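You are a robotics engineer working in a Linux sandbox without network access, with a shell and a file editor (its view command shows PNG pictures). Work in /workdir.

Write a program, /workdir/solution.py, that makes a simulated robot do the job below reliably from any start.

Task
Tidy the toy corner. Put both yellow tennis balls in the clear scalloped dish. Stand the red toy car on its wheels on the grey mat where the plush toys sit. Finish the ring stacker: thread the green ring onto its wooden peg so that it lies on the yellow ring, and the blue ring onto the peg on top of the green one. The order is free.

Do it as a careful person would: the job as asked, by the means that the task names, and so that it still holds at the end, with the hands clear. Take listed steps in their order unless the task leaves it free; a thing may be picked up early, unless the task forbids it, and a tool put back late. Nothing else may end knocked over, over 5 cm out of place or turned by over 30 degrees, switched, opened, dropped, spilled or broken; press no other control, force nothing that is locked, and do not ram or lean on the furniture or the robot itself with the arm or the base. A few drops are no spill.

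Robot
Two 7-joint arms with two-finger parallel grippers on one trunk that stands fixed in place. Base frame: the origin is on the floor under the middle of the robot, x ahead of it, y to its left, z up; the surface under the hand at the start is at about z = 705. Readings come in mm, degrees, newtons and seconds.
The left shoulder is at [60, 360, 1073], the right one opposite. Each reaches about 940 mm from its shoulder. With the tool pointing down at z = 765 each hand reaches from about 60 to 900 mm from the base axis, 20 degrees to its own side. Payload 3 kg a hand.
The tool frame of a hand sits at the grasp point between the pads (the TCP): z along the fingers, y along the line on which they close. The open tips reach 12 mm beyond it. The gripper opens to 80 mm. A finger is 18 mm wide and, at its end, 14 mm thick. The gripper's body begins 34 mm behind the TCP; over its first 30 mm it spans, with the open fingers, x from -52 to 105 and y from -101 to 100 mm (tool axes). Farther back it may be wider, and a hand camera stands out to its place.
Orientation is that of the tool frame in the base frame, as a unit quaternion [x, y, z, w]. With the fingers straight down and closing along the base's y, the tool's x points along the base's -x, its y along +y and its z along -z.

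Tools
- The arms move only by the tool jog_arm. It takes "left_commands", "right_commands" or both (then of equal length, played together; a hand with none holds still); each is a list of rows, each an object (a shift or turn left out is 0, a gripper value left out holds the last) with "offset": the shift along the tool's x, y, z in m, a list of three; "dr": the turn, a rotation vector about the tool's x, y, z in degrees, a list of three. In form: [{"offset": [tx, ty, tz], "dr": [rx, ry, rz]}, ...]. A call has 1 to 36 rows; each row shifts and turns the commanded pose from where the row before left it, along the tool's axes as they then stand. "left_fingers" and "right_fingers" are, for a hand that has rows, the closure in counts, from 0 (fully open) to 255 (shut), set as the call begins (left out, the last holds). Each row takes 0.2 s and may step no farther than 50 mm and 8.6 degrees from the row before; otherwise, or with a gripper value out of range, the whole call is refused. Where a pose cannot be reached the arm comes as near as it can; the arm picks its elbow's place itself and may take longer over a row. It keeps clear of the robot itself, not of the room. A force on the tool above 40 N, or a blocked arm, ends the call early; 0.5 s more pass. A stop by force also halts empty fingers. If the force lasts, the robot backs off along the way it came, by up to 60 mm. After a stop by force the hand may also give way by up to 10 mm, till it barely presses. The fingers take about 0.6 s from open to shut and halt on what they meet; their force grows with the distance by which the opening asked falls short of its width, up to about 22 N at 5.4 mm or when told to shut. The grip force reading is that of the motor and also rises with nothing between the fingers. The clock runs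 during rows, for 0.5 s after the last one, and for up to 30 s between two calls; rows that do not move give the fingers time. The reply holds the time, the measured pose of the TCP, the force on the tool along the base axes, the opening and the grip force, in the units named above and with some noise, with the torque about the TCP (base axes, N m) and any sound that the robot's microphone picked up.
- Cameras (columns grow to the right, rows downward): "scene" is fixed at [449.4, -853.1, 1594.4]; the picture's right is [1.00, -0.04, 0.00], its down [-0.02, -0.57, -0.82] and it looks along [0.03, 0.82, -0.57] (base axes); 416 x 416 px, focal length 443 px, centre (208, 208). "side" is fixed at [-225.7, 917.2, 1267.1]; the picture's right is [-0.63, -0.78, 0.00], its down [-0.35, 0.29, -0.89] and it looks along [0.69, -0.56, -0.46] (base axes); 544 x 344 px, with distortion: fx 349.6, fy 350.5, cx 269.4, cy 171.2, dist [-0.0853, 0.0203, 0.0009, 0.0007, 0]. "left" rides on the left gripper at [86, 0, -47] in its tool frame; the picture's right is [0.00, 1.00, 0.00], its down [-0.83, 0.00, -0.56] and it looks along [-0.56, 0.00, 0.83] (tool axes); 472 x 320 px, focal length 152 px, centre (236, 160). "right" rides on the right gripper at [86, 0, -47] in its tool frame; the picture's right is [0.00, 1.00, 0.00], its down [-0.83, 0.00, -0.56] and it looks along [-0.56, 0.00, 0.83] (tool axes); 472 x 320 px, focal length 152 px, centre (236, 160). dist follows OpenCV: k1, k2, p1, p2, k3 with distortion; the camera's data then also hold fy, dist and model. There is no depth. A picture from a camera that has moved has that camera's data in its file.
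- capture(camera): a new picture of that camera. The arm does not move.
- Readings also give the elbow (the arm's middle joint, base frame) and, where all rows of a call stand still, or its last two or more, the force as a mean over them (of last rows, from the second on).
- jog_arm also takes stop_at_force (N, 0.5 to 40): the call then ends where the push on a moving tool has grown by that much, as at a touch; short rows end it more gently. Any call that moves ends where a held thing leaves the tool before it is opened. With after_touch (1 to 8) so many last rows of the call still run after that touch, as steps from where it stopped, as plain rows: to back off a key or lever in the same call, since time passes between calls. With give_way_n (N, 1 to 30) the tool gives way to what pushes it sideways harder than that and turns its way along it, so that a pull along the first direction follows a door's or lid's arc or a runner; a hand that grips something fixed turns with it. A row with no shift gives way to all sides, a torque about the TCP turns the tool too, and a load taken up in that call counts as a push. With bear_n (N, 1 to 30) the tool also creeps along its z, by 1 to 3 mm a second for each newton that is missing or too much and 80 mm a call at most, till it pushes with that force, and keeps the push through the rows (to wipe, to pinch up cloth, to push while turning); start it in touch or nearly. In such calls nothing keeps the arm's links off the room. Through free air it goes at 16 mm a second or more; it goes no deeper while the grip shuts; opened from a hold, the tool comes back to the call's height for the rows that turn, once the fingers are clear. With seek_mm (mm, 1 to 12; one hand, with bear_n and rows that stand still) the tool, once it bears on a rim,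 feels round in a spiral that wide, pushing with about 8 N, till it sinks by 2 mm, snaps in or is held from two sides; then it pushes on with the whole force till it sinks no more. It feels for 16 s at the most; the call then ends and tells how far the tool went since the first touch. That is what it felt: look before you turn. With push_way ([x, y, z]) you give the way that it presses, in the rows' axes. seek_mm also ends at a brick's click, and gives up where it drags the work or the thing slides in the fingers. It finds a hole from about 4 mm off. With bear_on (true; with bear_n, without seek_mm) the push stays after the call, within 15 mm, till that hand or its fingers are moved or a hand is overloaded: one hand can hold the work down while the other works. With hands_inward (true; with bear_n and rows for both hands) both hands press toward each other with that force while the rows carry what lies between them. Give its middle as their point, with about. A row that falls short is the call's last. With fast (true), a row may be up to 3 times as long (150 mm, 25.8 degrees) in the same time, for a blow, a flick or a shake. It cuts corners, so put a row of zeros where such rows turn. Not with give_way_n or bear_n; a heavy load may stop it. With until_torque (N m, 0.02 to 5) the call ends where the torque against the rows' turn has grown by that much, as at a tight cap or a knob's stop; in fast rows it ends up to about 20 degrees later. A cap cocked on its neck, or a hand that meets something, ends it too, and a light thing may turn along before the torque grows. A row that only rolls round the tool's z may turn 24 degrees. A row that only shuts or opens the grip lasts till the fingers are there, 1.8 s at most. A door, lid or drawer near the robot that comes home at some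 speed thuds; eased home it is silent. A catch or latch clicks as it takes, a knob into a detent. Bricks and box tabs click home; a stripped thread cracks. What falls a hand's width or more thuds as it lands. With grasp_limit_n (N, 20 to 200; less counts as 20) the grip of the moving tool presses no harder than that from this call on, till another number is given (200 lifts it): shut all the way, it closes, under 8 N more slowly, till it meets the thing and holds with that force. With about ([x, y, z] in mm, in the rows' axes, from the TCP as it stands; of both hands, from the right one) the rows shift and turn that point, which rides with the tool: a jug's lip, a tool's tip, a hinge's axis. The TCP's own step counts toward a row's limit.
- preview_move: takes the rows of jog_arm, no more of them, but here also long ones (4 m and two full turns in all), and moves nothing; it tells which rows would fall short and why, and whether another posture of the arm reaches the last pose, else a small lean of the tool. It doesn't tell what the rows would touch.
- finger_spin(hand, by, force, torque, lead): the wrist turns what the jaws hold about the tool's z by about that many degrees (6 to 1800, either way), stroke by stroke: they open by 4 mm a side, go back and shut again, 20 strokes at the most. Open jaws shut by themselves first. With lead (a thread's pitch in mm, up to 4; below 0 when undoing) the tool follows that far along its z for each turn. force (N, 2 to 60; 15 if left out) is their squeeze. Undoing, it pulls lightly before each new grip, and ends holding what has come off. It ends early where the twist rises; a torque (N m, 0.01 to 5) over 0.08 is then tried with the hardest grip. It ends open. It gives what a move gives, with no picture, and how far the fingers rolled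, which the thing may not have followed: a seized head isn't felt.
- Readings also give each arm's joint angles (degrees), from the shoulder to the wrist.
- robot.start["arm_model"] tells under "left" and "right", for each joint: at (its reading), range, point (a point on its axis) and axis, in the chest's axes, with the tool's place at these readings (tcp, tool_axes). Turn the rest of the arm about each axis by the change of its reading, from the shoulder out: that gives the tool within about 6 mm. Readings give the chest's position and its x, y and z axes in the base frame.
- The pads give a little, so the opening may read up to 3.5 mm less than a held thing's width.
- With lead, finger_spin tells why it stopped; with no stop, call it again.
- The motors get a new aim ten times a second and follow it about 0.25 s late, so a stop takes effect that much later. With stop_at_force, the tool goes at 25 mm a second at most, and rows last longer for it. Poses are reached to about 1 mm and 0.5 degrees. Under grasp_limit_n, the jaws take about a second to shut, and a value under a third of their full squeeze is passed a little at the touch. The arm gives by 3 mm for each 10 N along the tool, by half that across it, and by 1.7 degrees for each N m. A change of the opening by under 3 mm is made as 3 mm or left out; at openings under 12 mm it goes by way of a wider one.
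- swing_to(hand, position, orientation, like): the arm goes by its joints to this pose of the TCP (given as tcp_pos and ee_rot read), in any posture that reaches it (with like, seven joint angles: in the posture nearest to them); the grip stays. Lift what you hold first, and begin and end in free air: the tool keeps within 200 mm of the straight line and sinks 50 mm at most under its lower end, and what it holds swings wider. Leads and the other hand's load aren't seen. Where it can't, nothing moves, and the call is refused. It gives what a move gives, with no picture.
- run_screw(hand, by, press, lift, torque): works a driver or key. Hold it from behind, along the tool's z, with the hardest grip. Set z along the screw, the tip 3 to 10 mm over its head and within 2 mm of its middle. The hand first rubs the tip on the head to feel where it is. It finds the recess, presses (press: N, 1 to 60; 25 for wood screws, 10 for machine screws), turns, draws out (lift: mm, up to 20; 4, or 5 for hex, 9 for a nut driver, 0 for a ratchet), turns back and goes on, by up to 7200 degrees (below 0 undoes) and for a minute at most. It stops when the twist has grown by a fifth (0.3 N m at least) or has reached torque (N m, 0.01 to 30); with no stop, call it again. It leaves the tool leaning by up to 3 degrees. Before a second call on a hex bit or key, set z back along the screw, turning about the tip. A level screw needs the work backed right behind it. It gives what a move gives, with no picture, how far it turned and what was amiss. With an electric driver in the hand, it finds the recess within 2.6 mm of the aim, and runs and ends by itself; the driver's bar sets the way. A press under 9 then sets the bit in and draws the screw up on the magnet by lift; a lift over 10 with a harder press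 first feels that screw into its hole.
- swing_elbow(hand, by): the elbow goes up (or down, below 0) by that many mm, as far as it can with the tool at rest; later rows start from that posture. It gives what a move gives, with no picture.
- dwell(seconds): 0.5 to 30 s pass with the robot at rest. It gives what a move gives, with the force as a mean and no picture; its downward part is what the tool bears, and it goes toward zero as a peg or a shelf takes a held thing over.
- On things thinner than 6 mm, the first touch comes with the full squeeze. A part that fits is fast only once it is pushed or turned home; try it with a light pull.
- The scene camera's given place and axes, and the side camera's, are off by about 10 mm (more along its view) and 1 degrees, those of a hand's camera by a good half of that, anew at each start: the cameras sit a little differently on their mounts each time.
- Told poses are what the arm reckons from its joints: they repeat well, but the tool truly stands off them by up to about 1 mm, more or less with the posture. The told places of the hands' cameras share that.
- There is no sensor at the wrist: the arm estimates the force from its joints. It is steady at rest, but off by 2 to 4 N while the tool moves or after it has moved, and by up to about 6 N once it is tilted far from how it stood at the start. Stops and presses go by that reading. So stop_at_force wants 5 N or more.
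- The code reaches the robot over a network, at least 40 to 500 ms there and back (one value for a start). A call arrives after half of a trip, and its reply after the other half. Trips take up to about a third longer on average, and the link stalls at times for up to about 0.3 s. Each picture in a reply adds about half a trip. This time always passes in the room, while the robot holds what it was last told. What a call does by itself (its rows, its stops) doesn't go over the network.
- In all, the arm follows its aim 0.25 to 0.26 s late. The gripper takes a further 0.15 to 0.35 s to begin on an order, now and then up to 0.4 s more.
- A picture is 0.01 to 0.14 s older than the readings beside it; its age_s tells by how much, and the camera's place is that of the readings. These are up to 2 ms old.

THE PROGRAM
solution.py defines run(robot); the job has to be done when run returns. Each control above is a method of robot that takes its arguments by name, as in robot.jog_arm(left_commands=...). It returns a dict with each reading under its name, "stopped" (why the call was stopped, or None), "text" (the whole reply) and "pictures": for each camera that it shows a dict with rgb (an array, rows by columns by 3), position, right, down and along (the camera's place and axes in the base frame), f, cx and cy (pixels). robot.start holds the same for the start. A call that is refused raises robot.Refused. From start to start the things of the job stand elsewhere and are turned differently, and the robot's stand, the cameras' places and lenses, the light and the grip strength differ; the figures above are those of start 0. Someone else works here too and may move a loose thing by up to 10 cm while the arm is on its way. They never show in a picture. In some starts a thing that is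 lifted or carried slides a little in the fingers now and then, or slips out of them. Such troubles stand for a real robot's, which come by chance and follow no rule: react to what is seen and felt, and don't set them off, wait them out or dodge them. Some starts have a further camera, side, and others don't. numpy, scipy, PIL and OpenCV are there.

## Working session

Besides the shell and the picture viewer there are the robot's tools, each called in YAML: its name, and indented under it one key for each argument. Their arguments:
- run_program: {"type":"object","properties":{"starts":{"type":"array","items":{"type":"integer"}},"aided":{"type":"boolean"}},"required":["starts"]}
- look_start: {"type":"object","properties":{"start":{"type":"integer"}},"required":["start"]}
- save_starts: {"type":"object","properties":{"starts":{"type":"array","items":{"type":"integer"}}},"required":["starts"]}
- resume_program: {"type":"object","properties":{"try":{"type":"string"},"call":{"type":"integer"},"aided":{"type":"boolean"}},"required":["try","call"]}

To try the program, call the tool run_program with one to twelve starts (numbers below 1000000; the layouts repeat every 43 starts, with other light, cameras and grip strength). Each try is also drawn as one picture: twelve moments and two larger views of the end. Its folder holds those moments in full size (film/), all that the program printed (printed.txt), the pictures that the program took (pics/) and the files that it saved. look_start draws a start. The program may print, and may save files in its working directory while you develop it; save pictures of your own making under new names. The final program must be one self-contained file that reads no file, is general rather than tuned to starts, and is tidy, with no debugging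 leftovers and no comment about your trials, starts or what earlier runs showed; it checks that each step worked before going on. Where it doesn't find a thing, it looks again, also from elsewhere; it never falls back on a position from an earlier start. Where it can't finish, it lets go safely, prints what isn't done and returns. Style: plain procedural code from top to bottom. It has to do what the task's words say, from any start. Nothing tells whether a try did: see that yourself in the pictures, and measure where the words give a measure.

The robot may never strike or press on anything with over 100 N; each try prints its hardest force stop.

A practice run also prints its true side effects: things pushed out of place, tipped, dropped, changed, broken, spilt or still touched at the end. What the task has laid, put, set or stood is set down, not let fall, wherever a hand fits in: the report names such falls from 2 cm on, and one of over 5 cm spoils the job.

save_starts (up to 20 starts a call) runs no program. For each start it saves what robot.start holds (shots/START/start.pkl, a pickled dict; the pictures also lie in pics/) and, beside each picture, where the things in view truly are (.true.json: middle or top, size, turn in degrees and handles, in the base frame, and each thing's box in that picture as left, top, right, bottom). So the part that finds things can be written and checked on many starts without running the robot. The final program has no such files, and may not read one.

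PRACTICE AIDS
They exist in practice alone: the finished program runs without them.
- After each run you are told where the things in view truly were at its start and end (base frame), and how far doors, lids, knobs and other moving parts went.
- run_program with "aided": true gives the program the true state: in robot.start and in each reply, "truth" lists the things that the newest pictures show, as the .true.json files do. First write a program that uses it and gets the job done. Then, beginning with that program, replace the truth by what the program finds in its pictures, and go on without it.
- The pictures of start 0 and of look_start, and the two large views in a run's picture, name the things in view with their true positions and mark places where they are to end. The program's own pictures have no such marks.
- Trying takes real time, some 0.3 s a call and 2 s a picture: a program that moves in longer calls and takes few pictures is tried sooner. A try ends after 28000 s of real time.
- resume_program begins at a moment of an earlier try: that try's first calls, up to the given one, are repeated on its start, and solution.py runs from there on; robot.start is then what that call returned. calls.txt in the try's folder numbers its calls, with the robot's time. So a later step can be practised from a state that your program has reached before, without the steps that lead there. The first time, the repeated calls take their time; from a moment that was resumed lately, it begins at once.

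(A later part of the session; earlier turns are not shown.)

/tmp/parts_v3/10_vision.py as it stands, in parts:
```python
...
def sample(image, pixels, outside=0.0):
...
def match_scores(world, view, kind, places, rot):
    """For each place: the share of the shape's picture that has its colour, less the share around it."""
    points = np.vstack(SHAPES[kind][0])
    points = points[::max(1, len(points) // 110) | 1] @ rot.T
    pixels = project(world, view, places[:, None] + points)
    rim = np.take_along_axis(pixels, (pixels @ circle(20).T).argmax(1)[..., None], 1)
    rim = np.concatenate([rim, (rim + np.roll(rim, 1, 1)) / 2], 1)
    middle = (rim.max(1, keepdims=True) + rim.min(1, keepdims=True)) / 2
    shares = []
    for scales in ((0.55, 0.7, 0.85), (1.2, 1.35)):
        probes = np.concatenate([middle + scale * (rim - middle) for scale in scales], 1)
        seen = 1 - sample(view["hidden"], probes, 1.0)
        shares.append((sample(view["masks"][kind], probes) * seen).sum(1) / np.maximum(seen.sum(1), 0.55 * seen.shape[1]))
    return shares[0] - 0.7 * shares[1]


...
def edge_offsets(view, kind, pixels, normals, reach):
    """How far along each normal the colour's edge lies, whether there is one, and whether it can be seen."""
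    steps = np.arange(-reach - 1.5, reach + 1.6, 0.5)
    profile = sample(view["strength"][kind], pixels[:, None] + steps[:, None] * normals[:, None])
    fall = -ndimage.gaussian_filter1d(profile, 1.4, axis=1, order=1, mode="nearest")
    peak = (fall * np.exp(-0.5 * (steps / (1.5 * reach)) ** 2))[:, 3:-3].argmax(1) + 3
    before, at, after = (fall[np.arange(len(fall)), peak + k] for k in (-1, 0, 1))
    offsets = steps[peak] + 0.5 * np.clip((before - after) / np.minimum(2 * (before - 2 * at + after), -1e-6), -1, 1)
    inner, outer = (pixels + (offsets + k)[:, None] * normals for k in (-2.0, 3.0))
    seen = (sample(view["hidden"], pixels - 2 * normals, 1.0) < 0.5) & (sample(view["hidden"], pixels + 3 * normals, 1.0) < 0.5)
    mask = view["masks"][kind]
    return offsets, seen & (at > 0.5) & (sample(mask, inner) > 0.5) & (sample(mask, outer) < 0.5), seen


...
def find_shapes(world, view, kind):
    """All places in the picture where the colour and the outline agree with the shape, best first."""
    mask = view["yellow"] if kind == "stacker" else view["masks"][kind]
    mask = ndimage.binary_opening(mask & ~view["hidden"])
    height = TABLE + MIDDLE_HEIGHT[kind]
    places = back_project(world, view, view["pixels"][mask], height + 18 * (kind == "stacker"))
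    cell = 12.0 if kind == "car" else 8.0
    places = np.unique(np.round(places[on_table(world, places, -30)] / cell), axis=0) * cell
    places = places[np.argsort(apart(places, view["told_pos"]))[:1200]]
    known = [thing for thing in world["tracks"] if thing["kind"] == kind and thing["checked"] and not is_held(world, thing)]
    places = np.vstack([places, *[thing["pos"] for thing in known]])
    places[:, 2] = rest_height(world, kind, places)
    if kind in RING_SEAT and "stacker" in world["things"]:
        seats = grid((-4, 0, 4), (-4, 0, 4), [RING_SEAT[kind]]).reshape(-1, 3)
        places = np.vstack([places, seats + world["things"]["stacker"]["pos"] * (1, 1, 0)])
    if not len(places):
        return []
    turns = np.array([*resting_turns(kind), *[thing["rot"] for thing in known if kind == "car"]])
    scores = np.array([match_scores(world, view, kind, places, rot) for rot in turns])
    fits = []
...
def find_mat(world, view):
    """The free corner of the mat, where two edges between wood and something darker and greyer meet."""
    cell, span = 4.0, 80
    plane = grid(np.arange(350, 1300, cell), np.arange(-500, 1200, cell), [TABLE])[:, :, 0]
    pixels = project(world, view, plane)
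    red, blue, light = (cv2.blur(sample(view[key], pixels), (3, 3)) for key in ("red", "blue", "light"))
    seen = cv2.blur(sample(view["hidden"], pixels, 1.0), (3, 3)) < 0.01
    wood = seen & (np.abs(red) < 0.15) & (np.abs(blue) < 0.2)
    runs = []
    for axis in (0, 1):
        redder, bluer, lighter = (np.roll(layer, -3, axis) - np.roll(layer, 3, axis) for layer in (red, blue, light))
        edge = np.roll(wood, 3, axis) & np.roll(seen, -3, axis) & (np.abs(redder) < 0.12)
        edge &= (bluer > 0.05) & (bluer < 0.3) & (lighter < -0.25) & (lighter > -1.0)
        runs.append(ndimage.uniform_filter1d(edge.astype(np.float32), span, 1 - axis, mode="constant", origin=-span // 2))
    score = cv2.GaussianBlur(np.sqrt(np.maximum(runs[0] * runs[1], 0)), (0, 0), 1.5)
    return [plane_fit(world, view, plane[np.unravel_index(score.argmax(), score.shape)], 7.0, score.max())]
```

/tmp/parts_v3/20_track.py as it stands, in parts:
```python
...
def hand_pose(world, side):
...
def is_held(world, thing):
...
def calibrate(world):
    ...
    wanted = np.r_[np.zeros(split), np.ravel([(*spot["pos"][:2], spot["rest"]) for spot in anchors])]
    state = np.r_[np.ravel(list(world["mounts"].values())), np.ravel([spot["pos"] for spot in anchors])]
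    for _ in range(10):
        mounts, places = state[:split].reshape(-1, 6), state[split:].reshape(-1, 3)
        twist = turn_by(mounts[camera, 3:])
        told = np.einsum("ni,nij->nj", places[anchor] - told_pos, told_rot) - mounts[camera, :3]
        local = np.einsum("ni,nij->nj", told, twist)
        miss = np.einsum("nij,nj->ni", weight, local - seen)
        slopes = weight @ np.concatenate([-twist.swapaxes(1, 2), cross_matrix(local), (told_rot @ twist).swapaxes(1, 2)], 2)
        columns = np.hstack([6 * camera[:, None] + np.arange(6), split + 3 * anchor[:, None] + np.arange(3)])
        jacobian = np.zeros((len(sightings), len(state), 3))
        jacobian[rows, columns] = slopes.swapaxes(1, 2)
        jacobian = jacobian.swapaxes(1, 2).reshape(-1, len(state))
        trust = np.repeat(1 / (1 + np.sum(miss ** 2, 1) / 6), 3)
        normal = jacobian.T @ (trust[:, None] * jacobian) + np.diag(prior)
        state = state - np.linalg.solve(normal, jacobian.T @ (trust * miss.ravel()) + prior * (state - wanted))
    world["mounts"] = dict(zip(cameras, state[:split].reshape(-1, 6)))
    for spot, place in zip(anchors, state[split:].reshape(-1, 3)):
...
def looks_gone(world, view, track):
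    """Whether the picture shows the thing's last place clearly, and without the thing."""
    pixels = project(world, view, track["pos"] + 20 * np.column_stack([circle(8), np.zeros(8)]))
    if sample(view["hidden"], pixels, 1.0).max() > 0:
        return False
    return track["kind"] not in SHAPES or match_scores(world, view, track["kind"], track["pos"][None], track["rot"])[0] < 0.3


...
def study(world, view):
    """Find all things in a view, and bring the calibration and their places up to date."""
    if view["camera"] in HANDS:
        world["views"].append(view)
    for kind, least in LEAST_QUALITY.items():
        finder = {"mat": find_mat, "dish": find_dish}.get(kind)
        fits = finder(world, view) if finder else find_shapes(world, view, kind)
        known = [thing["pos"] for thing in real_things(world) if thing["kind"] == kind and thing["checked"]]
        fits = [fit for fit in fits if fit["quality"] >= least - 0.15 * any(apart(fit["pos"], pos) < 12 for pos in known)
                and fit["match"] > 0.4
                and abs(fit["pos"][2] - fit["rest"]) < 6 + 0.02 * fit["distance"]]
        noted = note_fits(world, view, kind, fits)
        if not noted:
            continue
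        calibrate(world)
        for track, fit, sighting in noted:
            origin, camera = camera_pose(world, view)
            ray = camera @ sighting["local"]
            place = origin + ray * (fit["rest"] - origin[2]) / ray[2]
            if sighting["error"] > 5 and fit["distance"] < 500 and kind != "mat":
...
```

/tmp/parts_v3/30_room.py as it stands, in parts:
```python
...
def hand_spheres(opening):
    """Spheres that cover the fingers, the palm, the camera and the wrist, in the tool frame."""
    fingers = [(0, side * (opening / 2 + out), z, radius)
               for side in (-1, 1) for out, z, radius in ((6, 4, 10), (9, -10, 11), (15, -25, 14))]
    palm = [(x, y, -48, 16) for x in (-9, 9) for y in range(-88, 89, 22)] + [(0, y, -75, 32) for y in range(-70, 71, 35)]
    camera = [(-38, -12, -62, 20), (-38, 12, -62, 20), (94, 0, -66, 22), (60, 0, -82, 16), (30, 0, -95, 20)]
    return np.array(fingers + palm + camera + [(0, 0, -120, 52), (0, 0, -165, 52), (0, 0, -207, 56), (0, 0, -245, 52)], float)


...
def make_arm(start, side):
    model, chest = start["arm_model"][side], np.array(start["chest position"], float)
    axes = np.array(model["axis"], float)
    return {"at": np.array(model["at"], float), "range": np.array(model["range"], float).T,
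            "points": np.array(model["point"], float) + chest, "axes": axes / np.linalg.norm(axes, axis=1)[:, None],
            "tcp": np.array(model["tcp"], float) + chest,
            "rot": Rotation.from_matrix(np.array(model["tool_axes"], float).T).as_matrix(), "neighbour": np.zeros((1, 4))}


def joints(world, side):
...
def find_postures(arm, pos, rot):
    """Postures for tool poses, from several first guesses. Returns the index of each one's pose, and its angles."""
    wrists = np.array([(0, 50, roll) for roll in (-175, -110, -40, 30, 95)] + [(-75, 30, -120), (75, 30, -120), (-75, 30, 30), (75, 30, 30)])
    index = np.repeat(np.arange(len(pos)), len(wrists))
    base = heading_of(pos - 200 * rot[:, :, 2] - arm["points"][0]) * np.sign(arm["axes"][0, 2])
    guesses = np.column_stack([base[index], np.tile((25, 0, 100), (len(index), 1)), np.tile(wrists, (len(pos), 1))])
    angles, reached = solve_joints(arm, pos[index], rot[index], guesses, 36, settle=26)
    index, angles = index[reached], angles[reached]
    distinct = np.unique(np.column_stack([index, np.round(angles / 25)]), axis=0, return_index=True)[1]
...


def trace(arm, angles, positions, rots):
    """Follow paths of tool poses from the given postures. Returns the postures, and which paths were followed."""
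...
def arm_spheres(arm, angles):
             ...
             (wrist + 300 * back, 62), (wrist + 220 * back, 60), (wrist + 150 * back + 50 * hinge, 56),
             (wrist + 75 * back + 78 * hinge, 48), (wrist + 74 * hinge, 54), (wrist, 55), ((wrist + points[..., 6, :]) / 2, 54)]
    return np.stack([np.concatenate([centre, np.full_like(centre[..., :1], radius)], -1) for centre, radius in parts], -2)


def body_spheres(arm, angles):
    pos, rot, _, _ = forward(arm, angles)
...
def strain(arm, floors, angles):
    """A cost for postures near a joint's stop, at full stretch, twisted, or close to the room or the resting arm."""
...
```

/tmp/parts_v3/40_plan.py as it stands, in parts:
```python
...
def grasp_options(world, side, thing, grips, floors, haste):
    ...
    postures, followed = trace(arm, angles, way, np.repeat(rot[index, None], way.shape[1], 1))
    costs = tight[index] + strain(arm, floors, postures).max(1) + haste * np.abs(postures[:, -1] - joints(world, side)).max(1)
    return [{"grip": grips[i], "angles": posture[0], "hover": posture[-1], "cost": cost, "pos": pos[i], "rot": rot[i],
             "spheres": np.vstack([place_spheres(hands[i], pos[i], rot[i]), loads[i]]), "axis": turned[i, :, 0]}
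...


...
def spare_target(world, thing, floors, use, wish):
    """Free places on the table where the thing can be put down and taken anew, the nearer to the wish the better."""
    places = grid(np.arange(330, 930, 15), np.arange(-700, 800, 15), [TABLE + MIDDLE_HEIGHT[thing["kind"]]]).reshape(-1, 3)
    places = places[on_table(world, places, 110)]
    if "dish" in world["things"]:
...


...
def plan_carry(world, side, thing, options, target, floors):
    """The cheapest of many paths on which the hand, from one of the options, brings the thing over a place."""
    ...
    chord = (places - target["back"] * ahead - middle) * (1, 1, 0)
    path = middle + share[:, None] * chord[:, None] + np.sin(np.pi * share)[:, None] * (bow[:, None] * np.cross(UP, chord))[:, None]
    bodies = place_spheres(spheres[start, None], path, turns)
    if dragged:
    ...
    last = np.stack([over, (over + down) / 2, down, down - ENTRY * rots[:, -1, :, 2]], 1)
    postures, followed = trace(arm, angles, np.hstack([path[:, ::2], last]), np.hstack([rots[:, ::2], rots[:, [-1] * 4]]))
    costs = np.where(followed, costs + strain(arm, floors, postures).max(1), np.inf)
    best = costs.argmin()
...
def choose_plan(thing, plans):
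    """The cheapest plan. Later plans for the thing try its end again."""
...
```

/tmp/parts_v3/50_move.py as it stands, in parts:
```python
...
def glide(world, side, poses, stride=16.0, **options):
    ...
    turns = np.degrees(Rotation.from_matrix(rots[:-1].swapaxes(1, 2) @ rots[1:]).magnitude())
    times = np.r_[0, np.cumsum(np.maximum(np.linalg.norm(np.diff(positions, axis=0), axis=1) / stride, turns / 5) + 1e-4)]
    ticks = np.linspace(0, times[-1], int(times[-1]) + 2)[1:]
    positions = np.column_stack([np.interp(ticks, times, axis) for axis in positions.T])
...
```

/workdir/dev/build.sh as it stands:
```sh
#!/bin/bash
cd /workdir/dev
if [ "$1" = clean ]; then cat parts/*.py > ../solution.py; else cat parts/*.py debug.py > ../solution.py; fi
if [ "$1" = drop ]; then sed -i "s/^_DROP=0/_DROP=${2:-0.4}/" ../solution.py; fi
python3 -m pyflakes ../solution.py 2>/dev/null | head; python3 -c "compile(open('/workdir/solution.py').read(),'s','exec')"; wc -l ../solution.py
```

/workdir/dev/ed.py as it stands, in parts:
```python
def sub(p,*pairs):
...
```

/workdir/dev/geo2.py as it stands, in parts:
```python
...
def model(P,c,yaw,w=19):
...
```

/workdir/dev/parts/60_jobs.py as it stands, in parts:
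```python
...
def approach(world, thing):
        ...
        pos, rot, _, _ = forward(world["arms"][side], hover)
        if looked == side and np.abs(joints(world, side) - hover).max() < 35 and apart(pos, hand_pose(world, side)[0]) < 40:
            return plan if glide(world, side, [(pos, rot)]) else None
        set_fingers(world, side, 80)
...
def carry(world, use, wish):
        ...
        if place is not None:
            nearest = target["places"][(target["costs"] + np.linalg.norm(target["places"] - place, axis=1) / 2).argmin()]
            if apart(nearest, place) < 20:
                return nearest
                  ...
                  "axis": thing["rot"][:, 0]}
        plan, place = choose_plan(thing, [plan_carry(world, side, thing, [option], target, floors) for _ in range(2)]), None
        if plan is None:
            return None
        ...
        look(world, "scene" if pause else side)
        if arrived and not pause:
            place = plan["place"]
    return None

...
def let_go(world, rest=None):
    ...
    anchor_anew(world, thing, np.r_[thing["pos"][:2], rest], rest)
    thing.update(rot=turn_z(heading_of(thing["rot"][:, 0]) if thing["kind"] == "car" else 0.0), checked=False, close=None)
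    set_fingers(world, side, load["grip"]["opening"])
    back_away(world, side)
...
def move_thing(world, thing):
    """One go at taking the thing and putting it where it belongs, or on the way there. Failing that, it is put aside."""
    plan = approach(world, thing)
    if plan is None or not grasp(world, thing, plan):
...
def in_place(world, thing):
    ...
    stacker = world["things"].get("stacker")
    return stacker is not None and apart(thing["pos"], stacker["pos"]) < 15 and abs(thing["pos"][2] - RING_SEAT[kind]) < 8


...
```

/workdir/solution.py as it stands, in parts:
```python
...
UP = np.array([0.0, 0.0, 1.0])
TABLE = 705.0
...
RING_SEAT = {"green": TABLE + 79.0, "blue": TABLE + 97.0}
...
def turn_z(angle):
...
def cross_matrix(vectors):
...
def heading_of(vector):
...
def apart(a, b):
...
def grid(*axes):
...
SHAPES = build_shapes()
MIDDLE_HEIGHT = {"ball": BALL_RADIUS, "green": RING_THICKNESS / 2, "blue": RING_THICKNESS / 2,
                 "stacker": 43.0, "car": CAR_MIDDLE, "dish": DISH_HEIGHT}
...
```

```bash
cd /workdir/dev; python3 - <<'E'
from ed import *
sub('parts/10_vision.py',
('''        shares.append((sample(view["masks"][kind], probes) * seen).sum(1) / np.maximum(seen.sum(1), 0.55 * seen.shape[1]))
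''','''        coloured = sample(view["masks"][kind], probes) * seen
        shares.append(coloured.sum(1) / np.maximum(seen.sum(1), 0.55 * seen.shape[1]))
'''),
('''    seen = (sample(view["hidden"], pixels - 2 * normals, 1.0) < 0.5) & (sample(view["hidden"], pixels + 3 * normals, 1.0) < 0.5)
''','''    seen = np.maximum(*(sample(view["hidden"], pixels + k * normals, 1.0) for k in (-2, 3))) < 0.5
'''),
('''    known = [thing for thing in world["tracks"] if thing["kind"] == kind and thing["checked"] and not is_held(world, thing)]
''','''    known = [thing for thing in world["tracks"]
             if thing["kind"] == kind and thing["checked"] and not is_held(world, thing)]
'''),
('''        runs.append(ndimage.uniform_filter1d(edge.astype(np.float32), span, 1 - axis, mode="constant", origin=-span // 2))
''','''        runs.append(ndimage.uniform_filter1d(edge.astype(np.float32), span, 1 - axis,
                                             mode="constant", origin=-span // 2))
'''))
sub('parts/20_track.py',
('''        slopes = weight @ np.concatenate([-twist.swapaxes(1, 2), cross_matrix(local), (told_rot @ twist).swapaxes(1, 2)], 2)
''','''        slopes = [-twist.swapaxes(1, 2), cross_matrix(local), (told_rot @ twist).swapaxes(1, 2)]
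        slopes = weight @ np.concatenate(slopes, 2)
'''),
('''    return track["kind"] not in SHAPES or match_scores(world, view, track["kind"], track["pos"][None], track["rot"])[0] < 0.3
''','''    kind = track["kind"]
    return kind not in SHAPES or match_scores(world, view, kind, track["pos"][None], track["rot"])[0] < 0.3
'''),
('''        fits = [fit for fit in fits if fit["quality"] >= least - 0.15 * any(apart(fit["pos"], pos) < 12 for pos in known)
                and fit["match"] > 0.4
                and abs(fit["pos"][2] - fit["rest"]) < 6 + 0.02 * fit["distance"]]
''','''        fits = [fit for fit in fits
                if fit["quality"] >= least - 0.15 * any(apart(fit["pos"], pos) < 12 for pos in known)
                and fit["match"] > 0.4 and abs(fit["pos"][2] - fit["rest"]) < 6 + 0.02 * fit["distance"]]
'''))
sub('parts/30_room.py',
('''    palm = [(x, y, -48, 16) for x in (-9, 9) for y in range(-88, 89, 22)] + [(0, y, -75, 32) for y in range(-70, 71, 35)]
''','''    palm = [(x, y, -48, 16) for x in (-9, 9) for y in range(-88, 89, 22)]
    palm += [(0, y, -75, 32) for y in range(-70, 71, 35)]
'''),
('''    return np.array(fingers + palm + camera + [(0, 0, -120, 52), (0, 0, -165, 52), (0, 0, -207, 56), (0, 0, -245, 52)], float)
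''','''    wrist = [(0, 0, -120, 52), (0, 0, -165, 52), (0, 0, -207, 56), (0, 0, -245, 52)]
    return np.array(fingers + palm + camera + wrist, float)
'''),
('''            "tcp": np.array(model["tcp"], float) + chest,
            "rot": Rotation.from_matrix(np.array(model["tool_axes"], float).T).as_matrix(), "neighbour": np.zeros((1, 4))}
''','''            "tcp": np.array(model["tcp"], float) + chest, "neighbour": np.zeros((1, 4)),
            "rot": Rotation.from_matrix(np.array(model["tool_axes"], float).T).as_matrix()}
'''),
('''    wrists = np.array([(0, 50, roll) for roll in (-175, -110, -40, 30, 95)] + [(-75, 30, -120), (75, 30, -120), (-75, 30, 30), (75, 30, 30)])
''','''    wrists = np.array([(0, 50, roll) for roll in (-175, -110, -40, 30, 95)]
                      + [(twist, 30, roll) for roll in (-120, 30) for twist in (-75, 75)])
'''),
('''             (wrist + 75 * back + 78 * hinge, 48), (wrist + 74 * hinge, 54), (wrist, 55), ((wrist + points[..., 6, :]) / 2, 54)]
    return np.stack([np.concatenate([centre, np.full_like(centre[..., :1], radius)], -1) for centre, radius in parts], -2)
''','''             (wrist + 75 * back + 78 * hinge, 48), (wrist + 74 * hinge, 54), (wrist, 55),
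             ((wrist + points[..., 6, :]) / 2, 54)]
    spheres = [np.concatenate([centre, np.full_like(centre[..., :1], radius)], -1) for centre, radius in parts]
    return np.stack(spheres, -2)
'''))
sub('parts/40_plan.py',
('''    costs = tight[index] + strain(arm, floors, postures).max(1) + haste * np.abs(postures[:, -1] - joints(world, side)).max(1)
''','''    swing = np.abs(postures[:, -1] - joints(world, side)).max(1)
    costs = tight[index] + strain(arm, floors, postures).max(1) + haste * swing
'''),
('''    places = grid(np.arange(330, 930, 15), np.arange(-700, 800, 15), [TABLE + MIDDLE_HEIGHT[thing["kind"]]]).reshape(-1, 3)
''','''    height = TABLE + MIDDLE_HEIGHT[thing["kind"]]
    places = grid(np.arange(330, 930, 15), np.arange(-700, 800, 15), [height]).reshape(-1, 3)
'''),
('''    path = middle + share[:, None] * chord[:, None] + np.sin(np.pi * share)[:, None] * (bow[:, None] * np.cross(UP, chord))[:, None]
''','''    bulge = bow[:, None] * np.cross(UP, chord)
    path = middle + share[:, None] * chord[:, None] + np.sin(np.pi * share)[:, None] * bulge[:, None]
'''),
('''    postures, followed = trace(arm, angles, np.hstack([path[:, ::2], last]), np.hstack([rots[:, ::2], rots[:, [-1] * 4]]))
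''','''    way, way_rots = np.hstack([path[:, ::2], last]), np.hstack([rots[:, ::2], rots[:, [-1] * 4]])
    postures, followed = trace(arm, angles, way, way_rots)
'''))
sub('parts/50_move.py',
('''    times = np.r_[0, np.cumsum(np.maximum(np.linalg.norm(np.diff(positions, axis=0), axis=1) / stride, turns / 5) + 1e-4)]
''','''    shifts = np.linalg.norm(np.diff(positions, axis=0), axis=1)
    times = np.r_[0, np.cumsum(np.maximum(shifts / stride, turns / 5) + 1e-4)]
'''))
sub('parts/60_jobs.py',
('''        if looked == side and np.abs(joints(world, side) - hover).max() < 35 and apart(pos, hand_pose(world, side)[0]) < 40:
''','''        near = np.abs(joints(world, side) - hover).max() < 35 and apart(pos, hand_pose(world, side)[0]) < 40
        if looked == side and near:
'''),
('''            nearest = target["places"][(target["costs"] + np.linalg.norm(target["places"] - place, axis=1) / 2).argmin()]
''','''            costs = target["costs"] + np.linalg.norm(target["places"] - place, axis=1) / 2
            nearest = target["places"][costs.argmin()]
'''),
('''        plan, place = choose_plan(thing, [plan_carry(world, side, thing, [option], target, floors) for _ in range(2)]), None
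''','''        plan = choose_plan(thing, [plan_carry(world, side, thing, [option], target, floors) for _ in range(2)])
'''),
('''        if arrived and not pause:
            place = plan["place"]
''','''        place = plan["place"] if arrived and not pause else None
'''),
('''    thing.update(rot=turn_z(heading_of(thing["rot"][:, 0]) if thing["kind"] == "car" else 0.0), checked=False, close=None)
''','''    heading = heading_of(thing["rot"][:, 0]) if thing["kind"] == "car" else 0.0
    thing.update(rot=turn_z(heading), checked=False, close=None)
'''),
('''    """One go at taking the thing and putting it where it belongs, or on the way there. Failing that, it is put aside."""
''','''    """Take the thing and put it where it belongs, or on the way there. Failing that, set it down elsewhere."""
'''),
('''    return stacker is not None and apart(thing["pos"], stacker["pos"]) < 15 and abs(thing["pos"][2] - RING_SEAT[kind]) < 8
''','''    seated = abs(thing["pos"][2] - RING_SEAT[kind]) < 8
    return seated and stacker is not None and apart(thing["pos"], stacker["pos"]) < 15
'''))
E
./build.sh clean; awk 'length>120' ../solution.py; sed -n 1,62p ../solution.py; ./build.sh drop 0.35
```

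```text
1478 ../solution.py
"""Tidy the toy corner: car onto the mat, green and blue ring onto the peg, both balls into the dish.

Lengths are in mm and angles in degrees, in the base frame. A hand pose is given by a heading and a
lean: the camera side of the hand faces the heading, and the fingers lean that way from the vertical.
"""
import cv2
import numpy as np
from scipy import ndimage
from scipy.spatial.distance import cdist
from scipy.spatial.transform import Rotation, Slerp

HANDS = ("left", "right")
OTHER = {"left": "right", "right": "left"}
UP = np.array([0.0, 0.0, 1.0])
TABLE = 705.0

BALL_RADIUS = 33.0
RING_RADIUS = {"green": 36.0, "blue": 30.0}
RING_THICKNESS = 18.0
RING_SEAT = {"green": TABLE + 79.0, "blue": TABLE + 97.0}
PEG_TOP = TABLE + 143.0
DISH_RIM, DISH_HEIGHT, DISH_FLOOR = 110.0, 29.0, 4.0
CAR_BODY = [(-60, 8), (-62, 14), (-62, 31), (-47, 34), (30, 34), (59, 31), (62, 20), (61, 8)]
CAR_CABIN = [(-47, 33), (-32, 59), (-27, 61), (9, 61), (15, 59), (32, 33)]
CAR_MIDDLE, CAR_WIDTH, CAR_TRACK, CAR_AXLE, CAR_WHEEL = 31.0, 38.0, 62.0, 36.0, 16.0

# The room that each thing takes up: its height against the distance from its middle (for the car, its axis).
BULK = {"ball": [(0, 66), (17, 62), (28, 51), (34, 33)],
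        "green": [(0, 18), (37, 18)],
        "blue": [(0, 18), (31, 18)],
        "stacker": [(0, 144), (10, 144), (11, 106), (31, 106), (49, 52), (61, 20)],
        "dish": [(0, 0), (72, 0), (73, 8), (102, 30), (114, 30)],
        "car": [(0, 62), (20, 62), (24, 35), (37, 33)]}

# The furniture, measured from the free corner of the mat, which lies in the corner of the room.
TABLE_FRONT, TABLE_LEFT, BACK_WALL, LEFT_WALL = -440.0, 400.0, 425.0, 520.0
CURTAIN, PLUSH_TOYS = (-55.0, 395.0), (250.0, 115.0)

# The fingers go in by ENTRY along themselves, from a pose HOVER higher up. The wrist lies WRIST behind the TCP.
ENTRY, HOVER, WRIST = 50.0, 100.0, 207.0
# A ring is threaded with the hand leaning so far that the peg passes in front of the palm.
RING_LEAN = 44.0
# How far a thing may sag in the fingers, beyond the usual margin, when it is carried over another.
SAG = {"car": 20.0, "green": 8.0, "blue": 8.0, "ball": 0.0}

# How much of a thing's outline has to be found in a picture for it to count as seen.
LEAST_QUALITY = {"mat": 0.3, "dish": 0.42, "stacker": 0.55, "car": 0.6, "ball": 0.45, "green": 0.45, "blue": 0.55}

# The parts of the job in their order, each with what is printed if it stays undone.
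JOBS = {"car": "the red car is not on the mat",
        "green": "the green ring is not on the peg",
        "blue": "the blue ring is not on the peg",
        "ball": "the two tennis balls are not both in the dish"}


# ---------------------------------------------------------------- geometry

def turn_z(angle):
    angle = np.radians(angle)
    c, s, o = np.cos(angle), np.sin(angle), np.zeros_like(angle)
    return np.stack([np.stack([c, -s, o], -1), np.stack([s, c, o], -1), np.stack([o, o, o + 1], -1)], -2)

1577 ../solution.py
```

run_program:
  starts: [194,195,196,198,200,201,216,223]
  aided: true

```text
start 194: the program ran to its end; ended at 417 s after 182 calls; force stops 0; side effects: none; picture: runs/020_start194/film.png
truly, at the start (base frame, mm): tennis ball middle [583.0, 201.0, 738.0], turned 13.0 degrees; clear scalloped dish middle [566.0, -28.0, 720.0], turned 3.0 degrees; tennis ball middle [340.0, 274.0, 738.0], turned 144.0 degrees; toy car middle [790.0, -23.0, 736.0], turned -157.0 degrees; grey top top [915.0, 208.0, 705.0], turned -90.0 degrees; green stacking ring middle [408.0, -386.0, 714.0], turned -108.0 degrees; ring stacker middle [854.0, -316.0, 776.0], turned -146.0 degrees; blue stacking ring middle [656.0, -403.0, 714.0], turned -45.0 degrees; yellow stacking ring middle [854.0, -316.0, 766.0], turned -146.0 degrees; orange stacking ring middle [854.0, -316.0, 748.0], turned -146.0 degrees; red stacking ring middle [854.0, -316.0, 730.0], turned -146.0 degrees
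truly, at the end (base frame, mm): tennis ball middle [606.0, -55.0, 742.0], turned -16.0 degrees; clear scalloped dish middle [566.0, -28.0, 720.0], turned 3.0 degrees; tennis ball middle [537.0, -5.0, 742.0], turned 141.0 degrees; toy car middle [859.0, 135.0, 736.0], turned -156.0 degrees; grey top top [915.0, 208.0, 705.0], turned -90.0 degrees; green stacking ring middle [855.0, -317.0, 784.0], turned -74.0 degrees; ring stacker middle [854.0, -316.0, 776.0], turned -146.0 degrees; blue stacking ring middle [854.0, -317.0, 802.0], turned -160.0 degrees
truly, parts that move: left birch drawer slides from 0 (shut) to 304 (open) mm: 0 at the start, 0 to 0 on the way, 0 at the end; shape sorter lid turns from 0 (shut) to 115 (open) degrees: -0 at the start, -0 to -0 on the way, -0 at the end; top grey drawer slides from 0 (shut) to 296 (open) mm: 0 at the start, 0 to 0 on the way, 0 at the end; front wheels of the red toy car turns from 0 (shut) to 360 (open) degrees: -0 at the start, -4.6 to -0 on the way, -4.4 at the end; rear wheels of the red toy car turns from 0 (shut) to 360 (open) degrees: -0 at the start, -3.9 to -0 on the way, -3.5 at the end; middle grey drawer slides from 0 (shut) to 296 (open) mm: 0 at the start, 0 to 0 on the way, 0 at the end
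t105 DROP green [ 420. -383.  732.]
t108 carry place None (1.1s)
t191 DROP blue [ 839. -274.  871.]
t195 lower False z 70.2 (0.0s)
t209 forget blue@[ 850. -306.  714.] (0.0s)
t234 STOP jog_arm blue z58 the held thing left the tool; the commanded pose i
t234 carry place None (1.2s)
t308 DROP ball [403. 185. 758.]
t311 carry place None (0.8s)
t344 DROP ball [539.  -5. 755.]
end t417 pics 49 cpu 85

start 195: the program ran to its end; ended at 272 s after 132 calls; force stops 0; side effects: tennis ball was let fall 4 cm into its place; picture: runs/020_start195/film.png
truly, at the start (base frame, mm): tennis ball middle [585.0, 290.0, 738.0], turned 12.0 degrees; clear scalloped dish middle [500.0, 83.0, 720.0], turned -90.0 degrees; tennis ball middle [316.0, 214.0, 738.0], turned -118.0 degrees; toy car middle [794.0, -23.0, 736.0], turned 98.0 degrees; grey top top [865.0, 208.0, 705.0], turned -90.0 degrees; green stacking ring middle [424.0, -296.0, 714.0], turned -32.0 degrees; ring stacker middle [568.0, -317.0, 776.0], turned -171.0 degrees; blue stacking ring middle [525.0, -164.0, 714.0], turned -127.0 degrees; yellow stacking ring middle [568.0, -317.0, 766.0], turned -171.0 degrees; orange stacking ring middle [568.0, -317.0, 748.0], turned -171.0 degrees; red stacking ring middle [568.0, -317.0, 730.0], turned -171.0 degrees
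truly, at the end (base frame, mm): tennis ball middle [513.0, 52.0, 742.0], turned 12.0 degrees; clear scalloped dish middle [498.0, 83.0, 720.0], turned -89.0 degrees; tennis ball middle [451.0, 134.0, 742.0], turned -126.0 degrees; toy car middle [800.0, 148.0, 736.0], turned 139.0 degrees; grey top top [865.0, 208.0, 705.0], turned -90.0 degrees; green stacking ring middle [568.0, -317.0, 784.0], turned -32.0 degrees; ring stacker middle [568.0, -317.0, 776.0], turned -171.0 degrees; blue stacking ring middle [568.0, -318.0, 802.0], turned -127.0 degrees; yellow stacking ring middle [568.0, -317.0, 766.0], turned -171.0 degrees; orange stacking ring middle [568.0, -317.0, 748.0], turned -171.0 degrees
truly, parts that move: left birch drawer slides from 0 (shut) to 304 (open) mm: 0 at the start, 0 to 0 on the way, 0 at the end; shape sorter lid turns from 0 (shut) to 115 (open) degrees: -0 at the start, -0 to -0 on the way, -0 at the end; top grey drawer slides from 0 (shut) to 296 (open) mm: 0 at the start, 0 to 0 on the way, 0 at the end; rear wheels of the red toy car turns from 0 (shut) to 360 (open) degrees: 0 at the start, -66.7 to 0.3 on the way, -66.7 at the end; front wheels of the red toy car turns from 0 (shut) to 360 (open) degrees: 0 at the start, 0 to 38.1 on the way, 26.7 at the end; middle grey drawer slides from 0 (shut) to 296 (open) mm: 0 at the start, 0 to 0 on the way, 0 at the end
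t68 DROP car [797. 149. 747.]
t171 DROP ball [395. 160. 782.]
t174 carry place None (0.9s)
t184 approach ball FAILED (1.5s)
t206 DROP ball [440. 139. 782.]
t210 carry place None (2.2s)
end t272 pics 36 cpu 55

start 196: the program ran to its end; ended at 442 s after 189 calls; force stops 0; side effects: none; picture: runs/020_start196/film.png
truly, at the start (base frame, mm): tennis ball middle [660.0, 299.0, 738.0], turned 80.0 degrees; clear scalloped dish middle [550.0, 10.0, 720.0], turned -90.0 degrees; tennis ball middle [376.0, -8.0, 738.0], turned 68.0 degrees; toy car middle [832.0, -125.0, 736.0], turned 80.0 degrees; grey top top [915.0, 208.0, 705.0], turned -90.0 degrees; green stacking ring middle [358.0, -330.0, 714.0], turned 123.0 degrees; ring stacker middle [636.0, -200.0, 776.0], turned -99.0 degrees; blue stacking ring middle [611.0, -402.0, 714.0], turned 154.0 degrees; yellow stacking ring middle [636.0, -200.0, 766.0], turned -99.0 degrees; orange stacking ring middle [636.0, -200.0, 748.0], turned -99.0 degrees; red stacking ring middle [636.0, -200.0, 730.0], turned -99.0 degrees; red cube block middle [680.0, -590.0, 721.0], turned -90.0 degrees; blue cylinder block middle [658.0, -643.0, 724.0], turned -73.0 degrees; front wheels of the red toy car middle [839.0, -90.0, 721.0], turned to 0.0 degrees (shut 0.0, open 360.0)
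truly, at the end (base frame, mm): tennis ball middle [584.0, -28.0, 742.0], turned 143.0 degrees; clear scalloped dish middle [550.0, 9.0, 720.0], turned -90.0 degrees; tennis ball middle [510.0, 8.0, 742.0], turned 68.0 degrees; toy car middle [846.0, 194.0, 736.0], turned 57.0 degrees; grey top top [915.0, 208.0, 705.0], turned -90.0 degrees; green stacking ring middle [635.0, -197.0, 784.0], turned 115.0 degrees; ring stacker middle [636.0, -200.0, 776.0], turned -99.0 degrees; blue stacking ring middle [636.0, -200.0, 802.0], turned 133.0 degrees
truly, parts that move: front wheels of the red toy car turns from 0 (shut) to 360 (open) degrees: 0 at the start, 0 to 287.4 on the way, 276.1 at the end; left birch drawer slides from 0 (shut) to 304 (open) mm: 0 at the start, 0 to 0 on the way, 0 at the end; shape sorter lid turns from 0 (shut) to 115 (open) degrees: -0 at the start, -0 to -0 on the way, -0 at the end; rear wheels of the red toy car turns from 0 (shut) to 360 (open) degrees: 0 at the start, -75.5 to 0.1 on the way, -75.5 at the end; middle grey drawer slides from 0 (shut) to 296 (open) mm: 0 at the start, 0 to 0 on the way, 0 at the end; top grey drawer slides from 0 (shut) to 296 (open) mm: 0 at the start, 0 to 0 on the way, 0 at the end
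t77 DROP car [ 832. -128.  751.]
t80 carry place None (1.2s)
t194 DROP green [ 385. -326.  732.]
t197 carry place None (1.0s)
t275 DROP blue [ 636. -200.  842.]
t278 lower False z 28.5 (0.2s)
t319 DROP ball [510.   7. 766.]
t356 DROP ball [622. 131. 776.]
t359 carry place None (2.4s)
end t442 pics 48 cpu 79

start 198: the program ran to its end; ended at 373 s after 182 calls; force stops 0; side effects: tennis ball was let fall 2 cm into its place; picture: runs/020_start198/film.png
truly, at the start (base frame, mm): tennis ball middle [608.0, 639.0, 738.0], turned -165.0 degrees; clear scalloped dish middle [500.0, 377.0, 720.0], turned -90.0 degrees; tennis ball middle [243.0, 559.0, 738.0], turned 114.0 degrees; toy car middle [937.0, 234.0, 736.0], turned -166.0 degrees; grey top top [865.0, 559.0, 705.0], turned -90.0 degrees; green stacking ring middle [251.0, 53.0, 714.0], turned 104.0 degrees; ring stacker middle [798.0, 20.0, 776.0], turned -80.0 degrees; blue stacking ring middle [532.0, 80.0, 714.0], turned 58.0 degrees; yellow stacking ring middle [798.0, 20.0, 766.0], turned -80.0 degrees; orange stacking ring middle [798.0, 20.0, 748.0], turned -80.0 degrees; red stacking ring middle [798.0, 20.0, 730.0], turned -80.0 degrees; left birch drawer middle [381.0, 44.0, 591.0], slid to 0.0 (shut 0.0, open 304.0); red cube block middle [630.0, -240.0, 721.0], turned -90.0 degrees
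truly, at the end (base frame, mm): tennis ball middle [485.0, 435.0, 742.0], turned -152.0 degrees; clear scalloped dish middle [500.0, 377.0, 720.0], turned -90.0 degrees; tennis ball middle [517.0, 341.0, 742.0], turned 63.0 degrees; toy car middle [821.0, 487.0, 736.0], turned -144.0 degrees; grey top top [865.0, 559.0, 705.0], turned -90.0 degrees; green stacking ring middle [802.0, 16.0, 784.0], turned 39.0 degrees; ring stacker middle [799.0, 19.0, 776.0], turned -80.0 degrees; blue stacking ring middle [799.0, 18.0, 802.0], turned 40.0 degrees; glockenspiel mallet middle [512.0, -570.0, 713.0], turned -90.0 degrees
truly, parts that move: left birch drawer slides from 0 (shut) to 304 (open) mm: 0 at the start, 0 to 0 on the way, 0 at the end; top grey drawer slides from 0 (shut) to 296 (open) mm: 0 at the start, 0 to 0 on the way, 0 at the end; shape sorter lid turns from 0 (shut) to 115 (open) degrees: -0 at the start, -0 to -0 on the way, -0 at the end; front wheels of the red toy car turns from 0 (shut) to 360 (open) degrees: 0 at the start, -17 to 0 on the way, -17 at the end; rear wheels of the red toy car turns from 0 (shut) to 360 (open) degrees: 0 at the start, -95.8 to 0 on the way, -93.6 at the end
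t65 DROP car [842. 404. 754.]
t104 DROP green [292.  44. 736.]
t107 carry place None (1.2s)
t135 STOP jog_arm green z27 the held thing left the tool; the commanded pose i
t135 carry place None (1.2s)
t162 STOP jog_arm green z28 the held thing left the tool; the commanded pose i
t162 carry place None (1.1s)
t195 STOP jog_arm green z44 the held thing left the tool; the commanded pose i
t195 carry place None (2.7s)
t231 DROP ball [503. 445. 780.]
t234 carry place None (2.1s)
t267 DROP ball [517. 343. 777.]
t344 DROP blue [800.  18. 809.]
end t373 pics 48 cpu 84

start 200: the program ran to its end; ended at 404 s after 187 calls; force stops 0; side effects: none; picture: runs/020_start200/film.png
truly, at the start (base frame, mm): tennis ball middle [637.0, 666.0, 738.0], turned -17.0 degrees; clear scalloped dish middle [556.0, 363.0, 720.0], turned -170.0 degrees; tennis ball middle [265.0, 700.0, 738.0], turned 94.0 degrees; toy car middle [904.0, 200.0, 736.0], turned -44.0 degrees; grey top top [865.0, 658.0, 705.0], turned -90.0 degrees; green stacking ring middle [383.0, 105.0, 714.0], turned -179.0 degrees; ring stacker middle [659.0, 94.0, 776.0], turned 6.0 degrees; blue stacking ring middle [491.0, 48.0, 714.0], turned -151.0 degrees; yellow stacking ring middle [659.0, 94.0, 766.0], turned 6.0 degrees; orange stacking ring middle [659.0, 94.0, 748.0], turned 6.0 degrees; red stacking ring middle [659.0, 94.0, 730.0], turned 6.0 degrees; red cube block middle [630.0, -140.0, 721.0], turned -90.0 degrees; blue cylinder block middle [608.0, -193.0, 724.0], turned -73.0 degrees; shape sorter lid middle [763.0, -215.0, 794.0], turned to -0.0 degrees (shut 0.0, open 115.0); yellow triangle block middle [635.0, -243.0, 724.0], turned -56.0 degrees; green hexagon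 block middle [608.0, -299.0, 724.0], turned -39.0 degrees
truly, at the end (base frame, mm): tennis ball middle [542.0, 397.0, 742.0], turned -17.0 degrees; clear scalloped dish middle [556.0, 363.0, 720.0], turned -170.0 degrees; tennis ball middle [596.0, 335.0, 742.0], turned 69.0 degrees; toy car middle [817.0, 576.0, 736.0], turned -44.0 degrees; grey top top [865.0, 658.0, 705.0], turned -90.0 degrees; green stacking ring middle [660.0, 94.0, 784.0], turned -141.0 degrees; ring stacker middle [659.0, 94.0, 776.0], turned 6.0 degrees; blue stacking ring middle [661.0, 95.0, 802.0], turned -149.0 degrees; glockenspiel mallet middle [512.0, -470.0, 713.0], turned -90.0 degrees; toy glockenspiel middle [600.0, -470.0, 718.0], turned -90.0 degrees
truly, parts that move: shape sorter lid turns from 0 (shut) to 115 (open) degrees: -0 at the start, -0 to -0 on the way, -0 at the end; rear wheels of the red toy car turns from 0 (shut) to 360 (open) degrees: 0 at the start, 0 to 44.6 on the way, 44.6 at the end; front wheels of the red toy car turns from 0 (shut) to 360 (open) degrees: 0 at the start, -0.2 to 44.1 on the way, 44.1 at the end; left birch drawer slides from 0 (shut) to 304 (open) mm: 0 at the start, 0 to 0 on the way, 0 at the end; top grey drawer slides from 0 (shut) to 296 (open) mm: 0 at the start, 0 to 0 on the way, 0 at the end
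t73 DROP car [806. 585. 736.]
t104 grasp green right place False (0.1s)
t125 DROP green [330. 148. 732.]
t128 carry place None (1.1s)
t204 DROP blue [606.  21. 824.]
t207 carry place None (1.1s)
t302 DROP ball [340. 698. 756.]
t308 carry place None (0.9s)
t333 DROP ball [378. 717. 757.]
t337 carry place None (0.9s)
end t404 pics 48 cpu 82

start 201: the program ran to its end; ended at 405 s after 184 calls; force stops 0; side effects: tennis ball was let fall 2 cm into its place; picture: runs/020_start201/film.png
truly, at the start (base frame, mm): tennis ball middle [536.0, 242.0, 738.0], turned -147.0 degrees; clear scalloped dish middle [487.0, -151.0, 720.0], turned 11.0 degrees; tennis ball middle [474.0, 41.0, 738.0], turned 124.0 degrees; toy car middle [900.0, -106.0, 736.0], turned 70.0 degrees; grey top top [865.0, 208.0, 705.0], turned -90.0 degrees; green stacking ring middle [372.0, -384.0, 714.0], turned -123.0 degrees; ring stacker middle [725.0, -394.0, 776.0], turned 16.0 degrees; blue stacking ring middle [527.0, -394.0, 714.0], turned -35.0 degrees; yellow stacking ring middle [725.0, -394.0, 766.0], turned 16.0 degrees; orange stacking ring middle [725.0, -394.0, 748.0], turned 16.0 degrees; red stacking ring middle [725.0, -394.0, 730.0], turned 16.0 degrees; grey plush raccoon middle [1019.0, 176.0, 795.0]; left birch drawer middle [381.0, -306.0, 591.0], slid to 0.0 (shut 0.0, open 304.0); red cube block middle [630.0, -590.0, 721.0], turned -90.0 degrees; red plush dog middle [1017.0, 356.0, 808.0]; front wheels of the red toy car middle [913.0, -72.0, 721.0], turned to 0.0 degrees (shut 0.0, open 360.0)
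truly, at the end (base frame, mm): tennis ball middle [469.0, -195.0, 742.0], turned -88.0 degrees; clear scalloped dish middle [487.0, -151.0, 720.0], turned 11.0 degrees; tennis ball middle [502.0, -131.0, 742.0], turned -120.0 degrees; toy car middle [763.0, 135.0, 736.0], turned 14.0 degrees; grey top top [865.0, 208.0, 705.0], turned -90.0 degrees; green stacking ring middle [726.0, -395.0, 784.0], turned -138.0 degrees; ring stacker middle [725.0, -394.0, 776.0], turned 16.0 degrees; blue stacking ring middle [726.0, -393.0, 802.0], turned -122.0 degrees
truly, parts that move: left birch drawer slides from 0 (shut) to 304 (open) mm: 0 at the start, 0 to 0 on the way, 0 at the end; front wheels of the red toy car turns from 0 (shut) to 360 (open) degrees: 0 at the start, -343.2 to 0 on the way, -321.1 at the end; top grey drawer slides from 0 (shut) to 296 (open) mm: 0 at the start, 0 to 0 on the way, 0 at the end; shape sorter lid turns from 0 (shut) to 115 (open) degrees: -0 at the start, -0 to -0 on the way, -0 at the end; rear wheels of the red toy car turns from 0 (shut) to 360 (open) degrees: 0 at the start, -50.8 to 0.5 on the way, -46.9 at the end; middle birch drawer slides from 0 (shut) to 304 (open) mm: 0 at the start, 0 to 0 on the way, 0 at the end; middle grey drawer slides from 0 (shut) to 296 (open) mm: 0 at the start, 0 to 0 on the way, 0 at the end
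t105 DROP car [ 763. -130.  753.]
t153 DROP green [ 571. -435.  759.]
t156 carry place None (2.7s)
t258 DROP blue [ 729. -361.  874.]
t261 lower False z 71.7 (0.0s)
t319 DROP ball [481. -38. 783.]
t322 carry place None (0.9s)
t366 DROP ball [ 409. -203.  782.]
t369 carry place None (2.3s)
end t405 pics 47 cpu 80

start 216: the program ran to its end; ended at 353 s after 177 calls; force stops 0; side effects: none; picture: runs/020_start216/film.png
truly, at the start (base frame, mm): tennis ball middle [491.0, 268.0, 738.0], turned 142.0 degrees; clear scalloped dish middle [525.0, -105.0, 720.0], turned -113.0 degrees; tennis ball middle [320.0, 45.0, 738.0], turned -98.0 degrees; toy car middle [771.0, -117.0, 736.0], turned 64.0 degrees; grey top top [865.0, 208.0, 705.0], turned -90.0 degrees; green stacking ring middle [290.0, -300.0, 714.0], turned -7.0 degrees; ring stacker middle [698.0, -360.0, 776.0], turned 44.0 degrees; blue stacking ring middle [543.0, -378.0, 714.0], turned 98.0 degrees; yellow stacking ring middle [698.0, -360.0, 766.0], turned 44.0 degrees; orange stacking ring middle [698.0, -360.0, 748.0], turned 44.0 degrees; red stacking ring middle [698.0, -360.0, 730.0], turned 44.0 degrees; front wheels of the red toy car middle [787.0, -85.0, 721.0], turned to 0.0 degrees (shut 0.0, open 360.0); rear wheels of the red toy car middle [755.0, -150.0, 721.0], turned to 0.0 degrees (shut 0.0, open 360.0)
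truly, at the end (base frame, mm): tennis ball middle [555.0, -138.0, 742.0], turned 153.0 degrees; clear scalloped dish middle [525.0, -105.0, 720.0], turned -113.0 degrees; tennis ball middle [489.0, -84.0, 742.0], turned -103.0 degrees; toy car middle [759.0, 137.0, 736.0], turned 71.0 degrees; grey top top [865.0, 208.0, 705.0], turned -90.0 degrees; green stacking ring middle [698.0, -362.0, 784.0], turned 25.0 degrees; ring stacker middle [698.0, -360.0, 776.0], turned 44.0 degrees; blue stacking ring middle [698.0, -361.0, 802.0], turned 54.0 degrees
truly, parts that move: front wheels of the red toy car turns from 0 (shut) to 360 (open) degrees: 0 at the start, -0.2 to 26.3 on the way, 26.3 at the end; rear wheels of the red toy car turns from 0 (shut) to 360 (open) degrees: 0 at the start, -24.7 to 0.1 on the way, -24.7 at the end; shape sorter lid turns from 0 (shut) to 115 (open) degrees: -0 at the start, -0 to -0 on the way, -0 at the end
t75 DROP car [758. 136. 746.]
t149 DROP blue [ 672. -423.  871.]
t152 lower False z 69.0 (0.0s)
t245 DROP ball [357.  17. 756.]
t248 carry place None (0.8s)
t270 STOP jog_arm  the held thing left the tool; the commanded pose i
end t353 pics 46 cpu 69

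start 223: the program ran to its end; ended at 360 s after 174 calls; force stops 0; side effects: ring green tipped; tennis ball was let fall 3 cm into its place; picture: runs/020_start223/film.png
truly, at the start (base frame, mm): tennis ball middle [504.0, 658.0, 738.0], turned 97.0 degrees; clear scalloped dish middle [500.0, 354.0, 720.0], turned -90.0 degrees; tennis ball middle [260.0, 619.0, 738.0], turned 42.0 degrees; toy car middle [951.0, 227.0, 736.0], turned 100.0 degrees; grey top top [865.0, 559.0, 705.0], turned -90.0 degrees; green stacking ring middle [366.0, 72.0, 714.0], turned 41.0 degrees; ring stacker middle [782.0, -1.0, 776.0], turned -47.0 degrees; blue stacking ring middle [486.0, 180.0, 714.0], turned -173.0 degrees; yellow stacking ring middle [782.0, -1.0, 766.0], turned -47.0 degrees; orange stacking ring middle [782.0, -1.0, 748.0], turned -47.0 degrees; red stacking ring middle [782.0, -1.0, 730.0], turned -47.0 degrees
truly, at the end (base frame, mm): tennis ball middle [526.0, 422.0, 742.0], turned 96.0 degrees; clear scalloped dish middle [500.0, 354.0, 720.0], turned -90.0 degrees; tennis ball middle [462.0, 343.0, 742.0], turned 33.0 degrees; toy car middle [803.0, 487.0, 736.0], turned 162.0 degrees; grey top top [865.0, 559.0, 705.0], turned -90.0 degrees; green stacking ring middle [783.0, 1.0, 784.0], turned -154.0 degrees; ring stacker middle [782.0, -1.0, 776.0], turned -47.0 degrees; blue stacking ring middle [782.0, 1.0, 802.0], turned 154.0 degrees; glockenspiel mallet middle [512.0, -570.0, 713.0], turned -90.0 degrees
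truly, parts that move: left birch drawer slides from 0 (shut) to 304 (open) mm: 0 at the start, 0 to 0 on the way, 0 at the end; shape sorter lid turns from 0 (shut) to 115 (open) degrees: -0 at the start, -0 to -0 on the way, -0 at the end; rear wheels of the red toy car turns from 0 (shut) to 360 (open) degrees: 0 at the start, 0 to 363.3 on the way, 363.3 at the end; front wheels of the red toy car turns from 0 (shut) to 360 (open) degrees: 0 at the start, 0 to 116.6 on the way, 113.1 at the end; top grey drawer slides from 0 (shut) to 296 (open) mm: 0 at the start, 0 to 0 on the way, 0 at the end; middle grey drawer slides from 0 (shut) to 296 (open) mm: 0 at the start, 0 to 0 on the way, 0 at the end
t131 DROP green [732. -50. 872.]
t133 lower False z 87.2 (0.0s)
t192 DROP blue [546. 120. 732.]
t195 carry place None (1.1s)
t265 STOP jog_arm ball z69 the held thing left the tool; the commanded pose i
t265 carry place None (2.2s)
t292 DROP ball [333. 519. 756.]
t295 carry place None (0.9s)
end t360 pics 47 cpu 76
```

```bash
cd /workdir/dev; ./build.sh clean; grep -n -i "debug\|truth\|open(\|pickle\|trial\|start [0-9]" ../solution.py; grep -n "print" ../solution.py; md5sum ../solution.py; cp ../solution.py /tmp/solution_final_a.py
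```

```text
1478 ../solution.py
49:# The parts of the job in their order, each with what is printed if it stays undone.
1478:            print("Not done:", complaint)
fa6ed9b9390e2767e7b80682bfed7b66  ../solution.py
```

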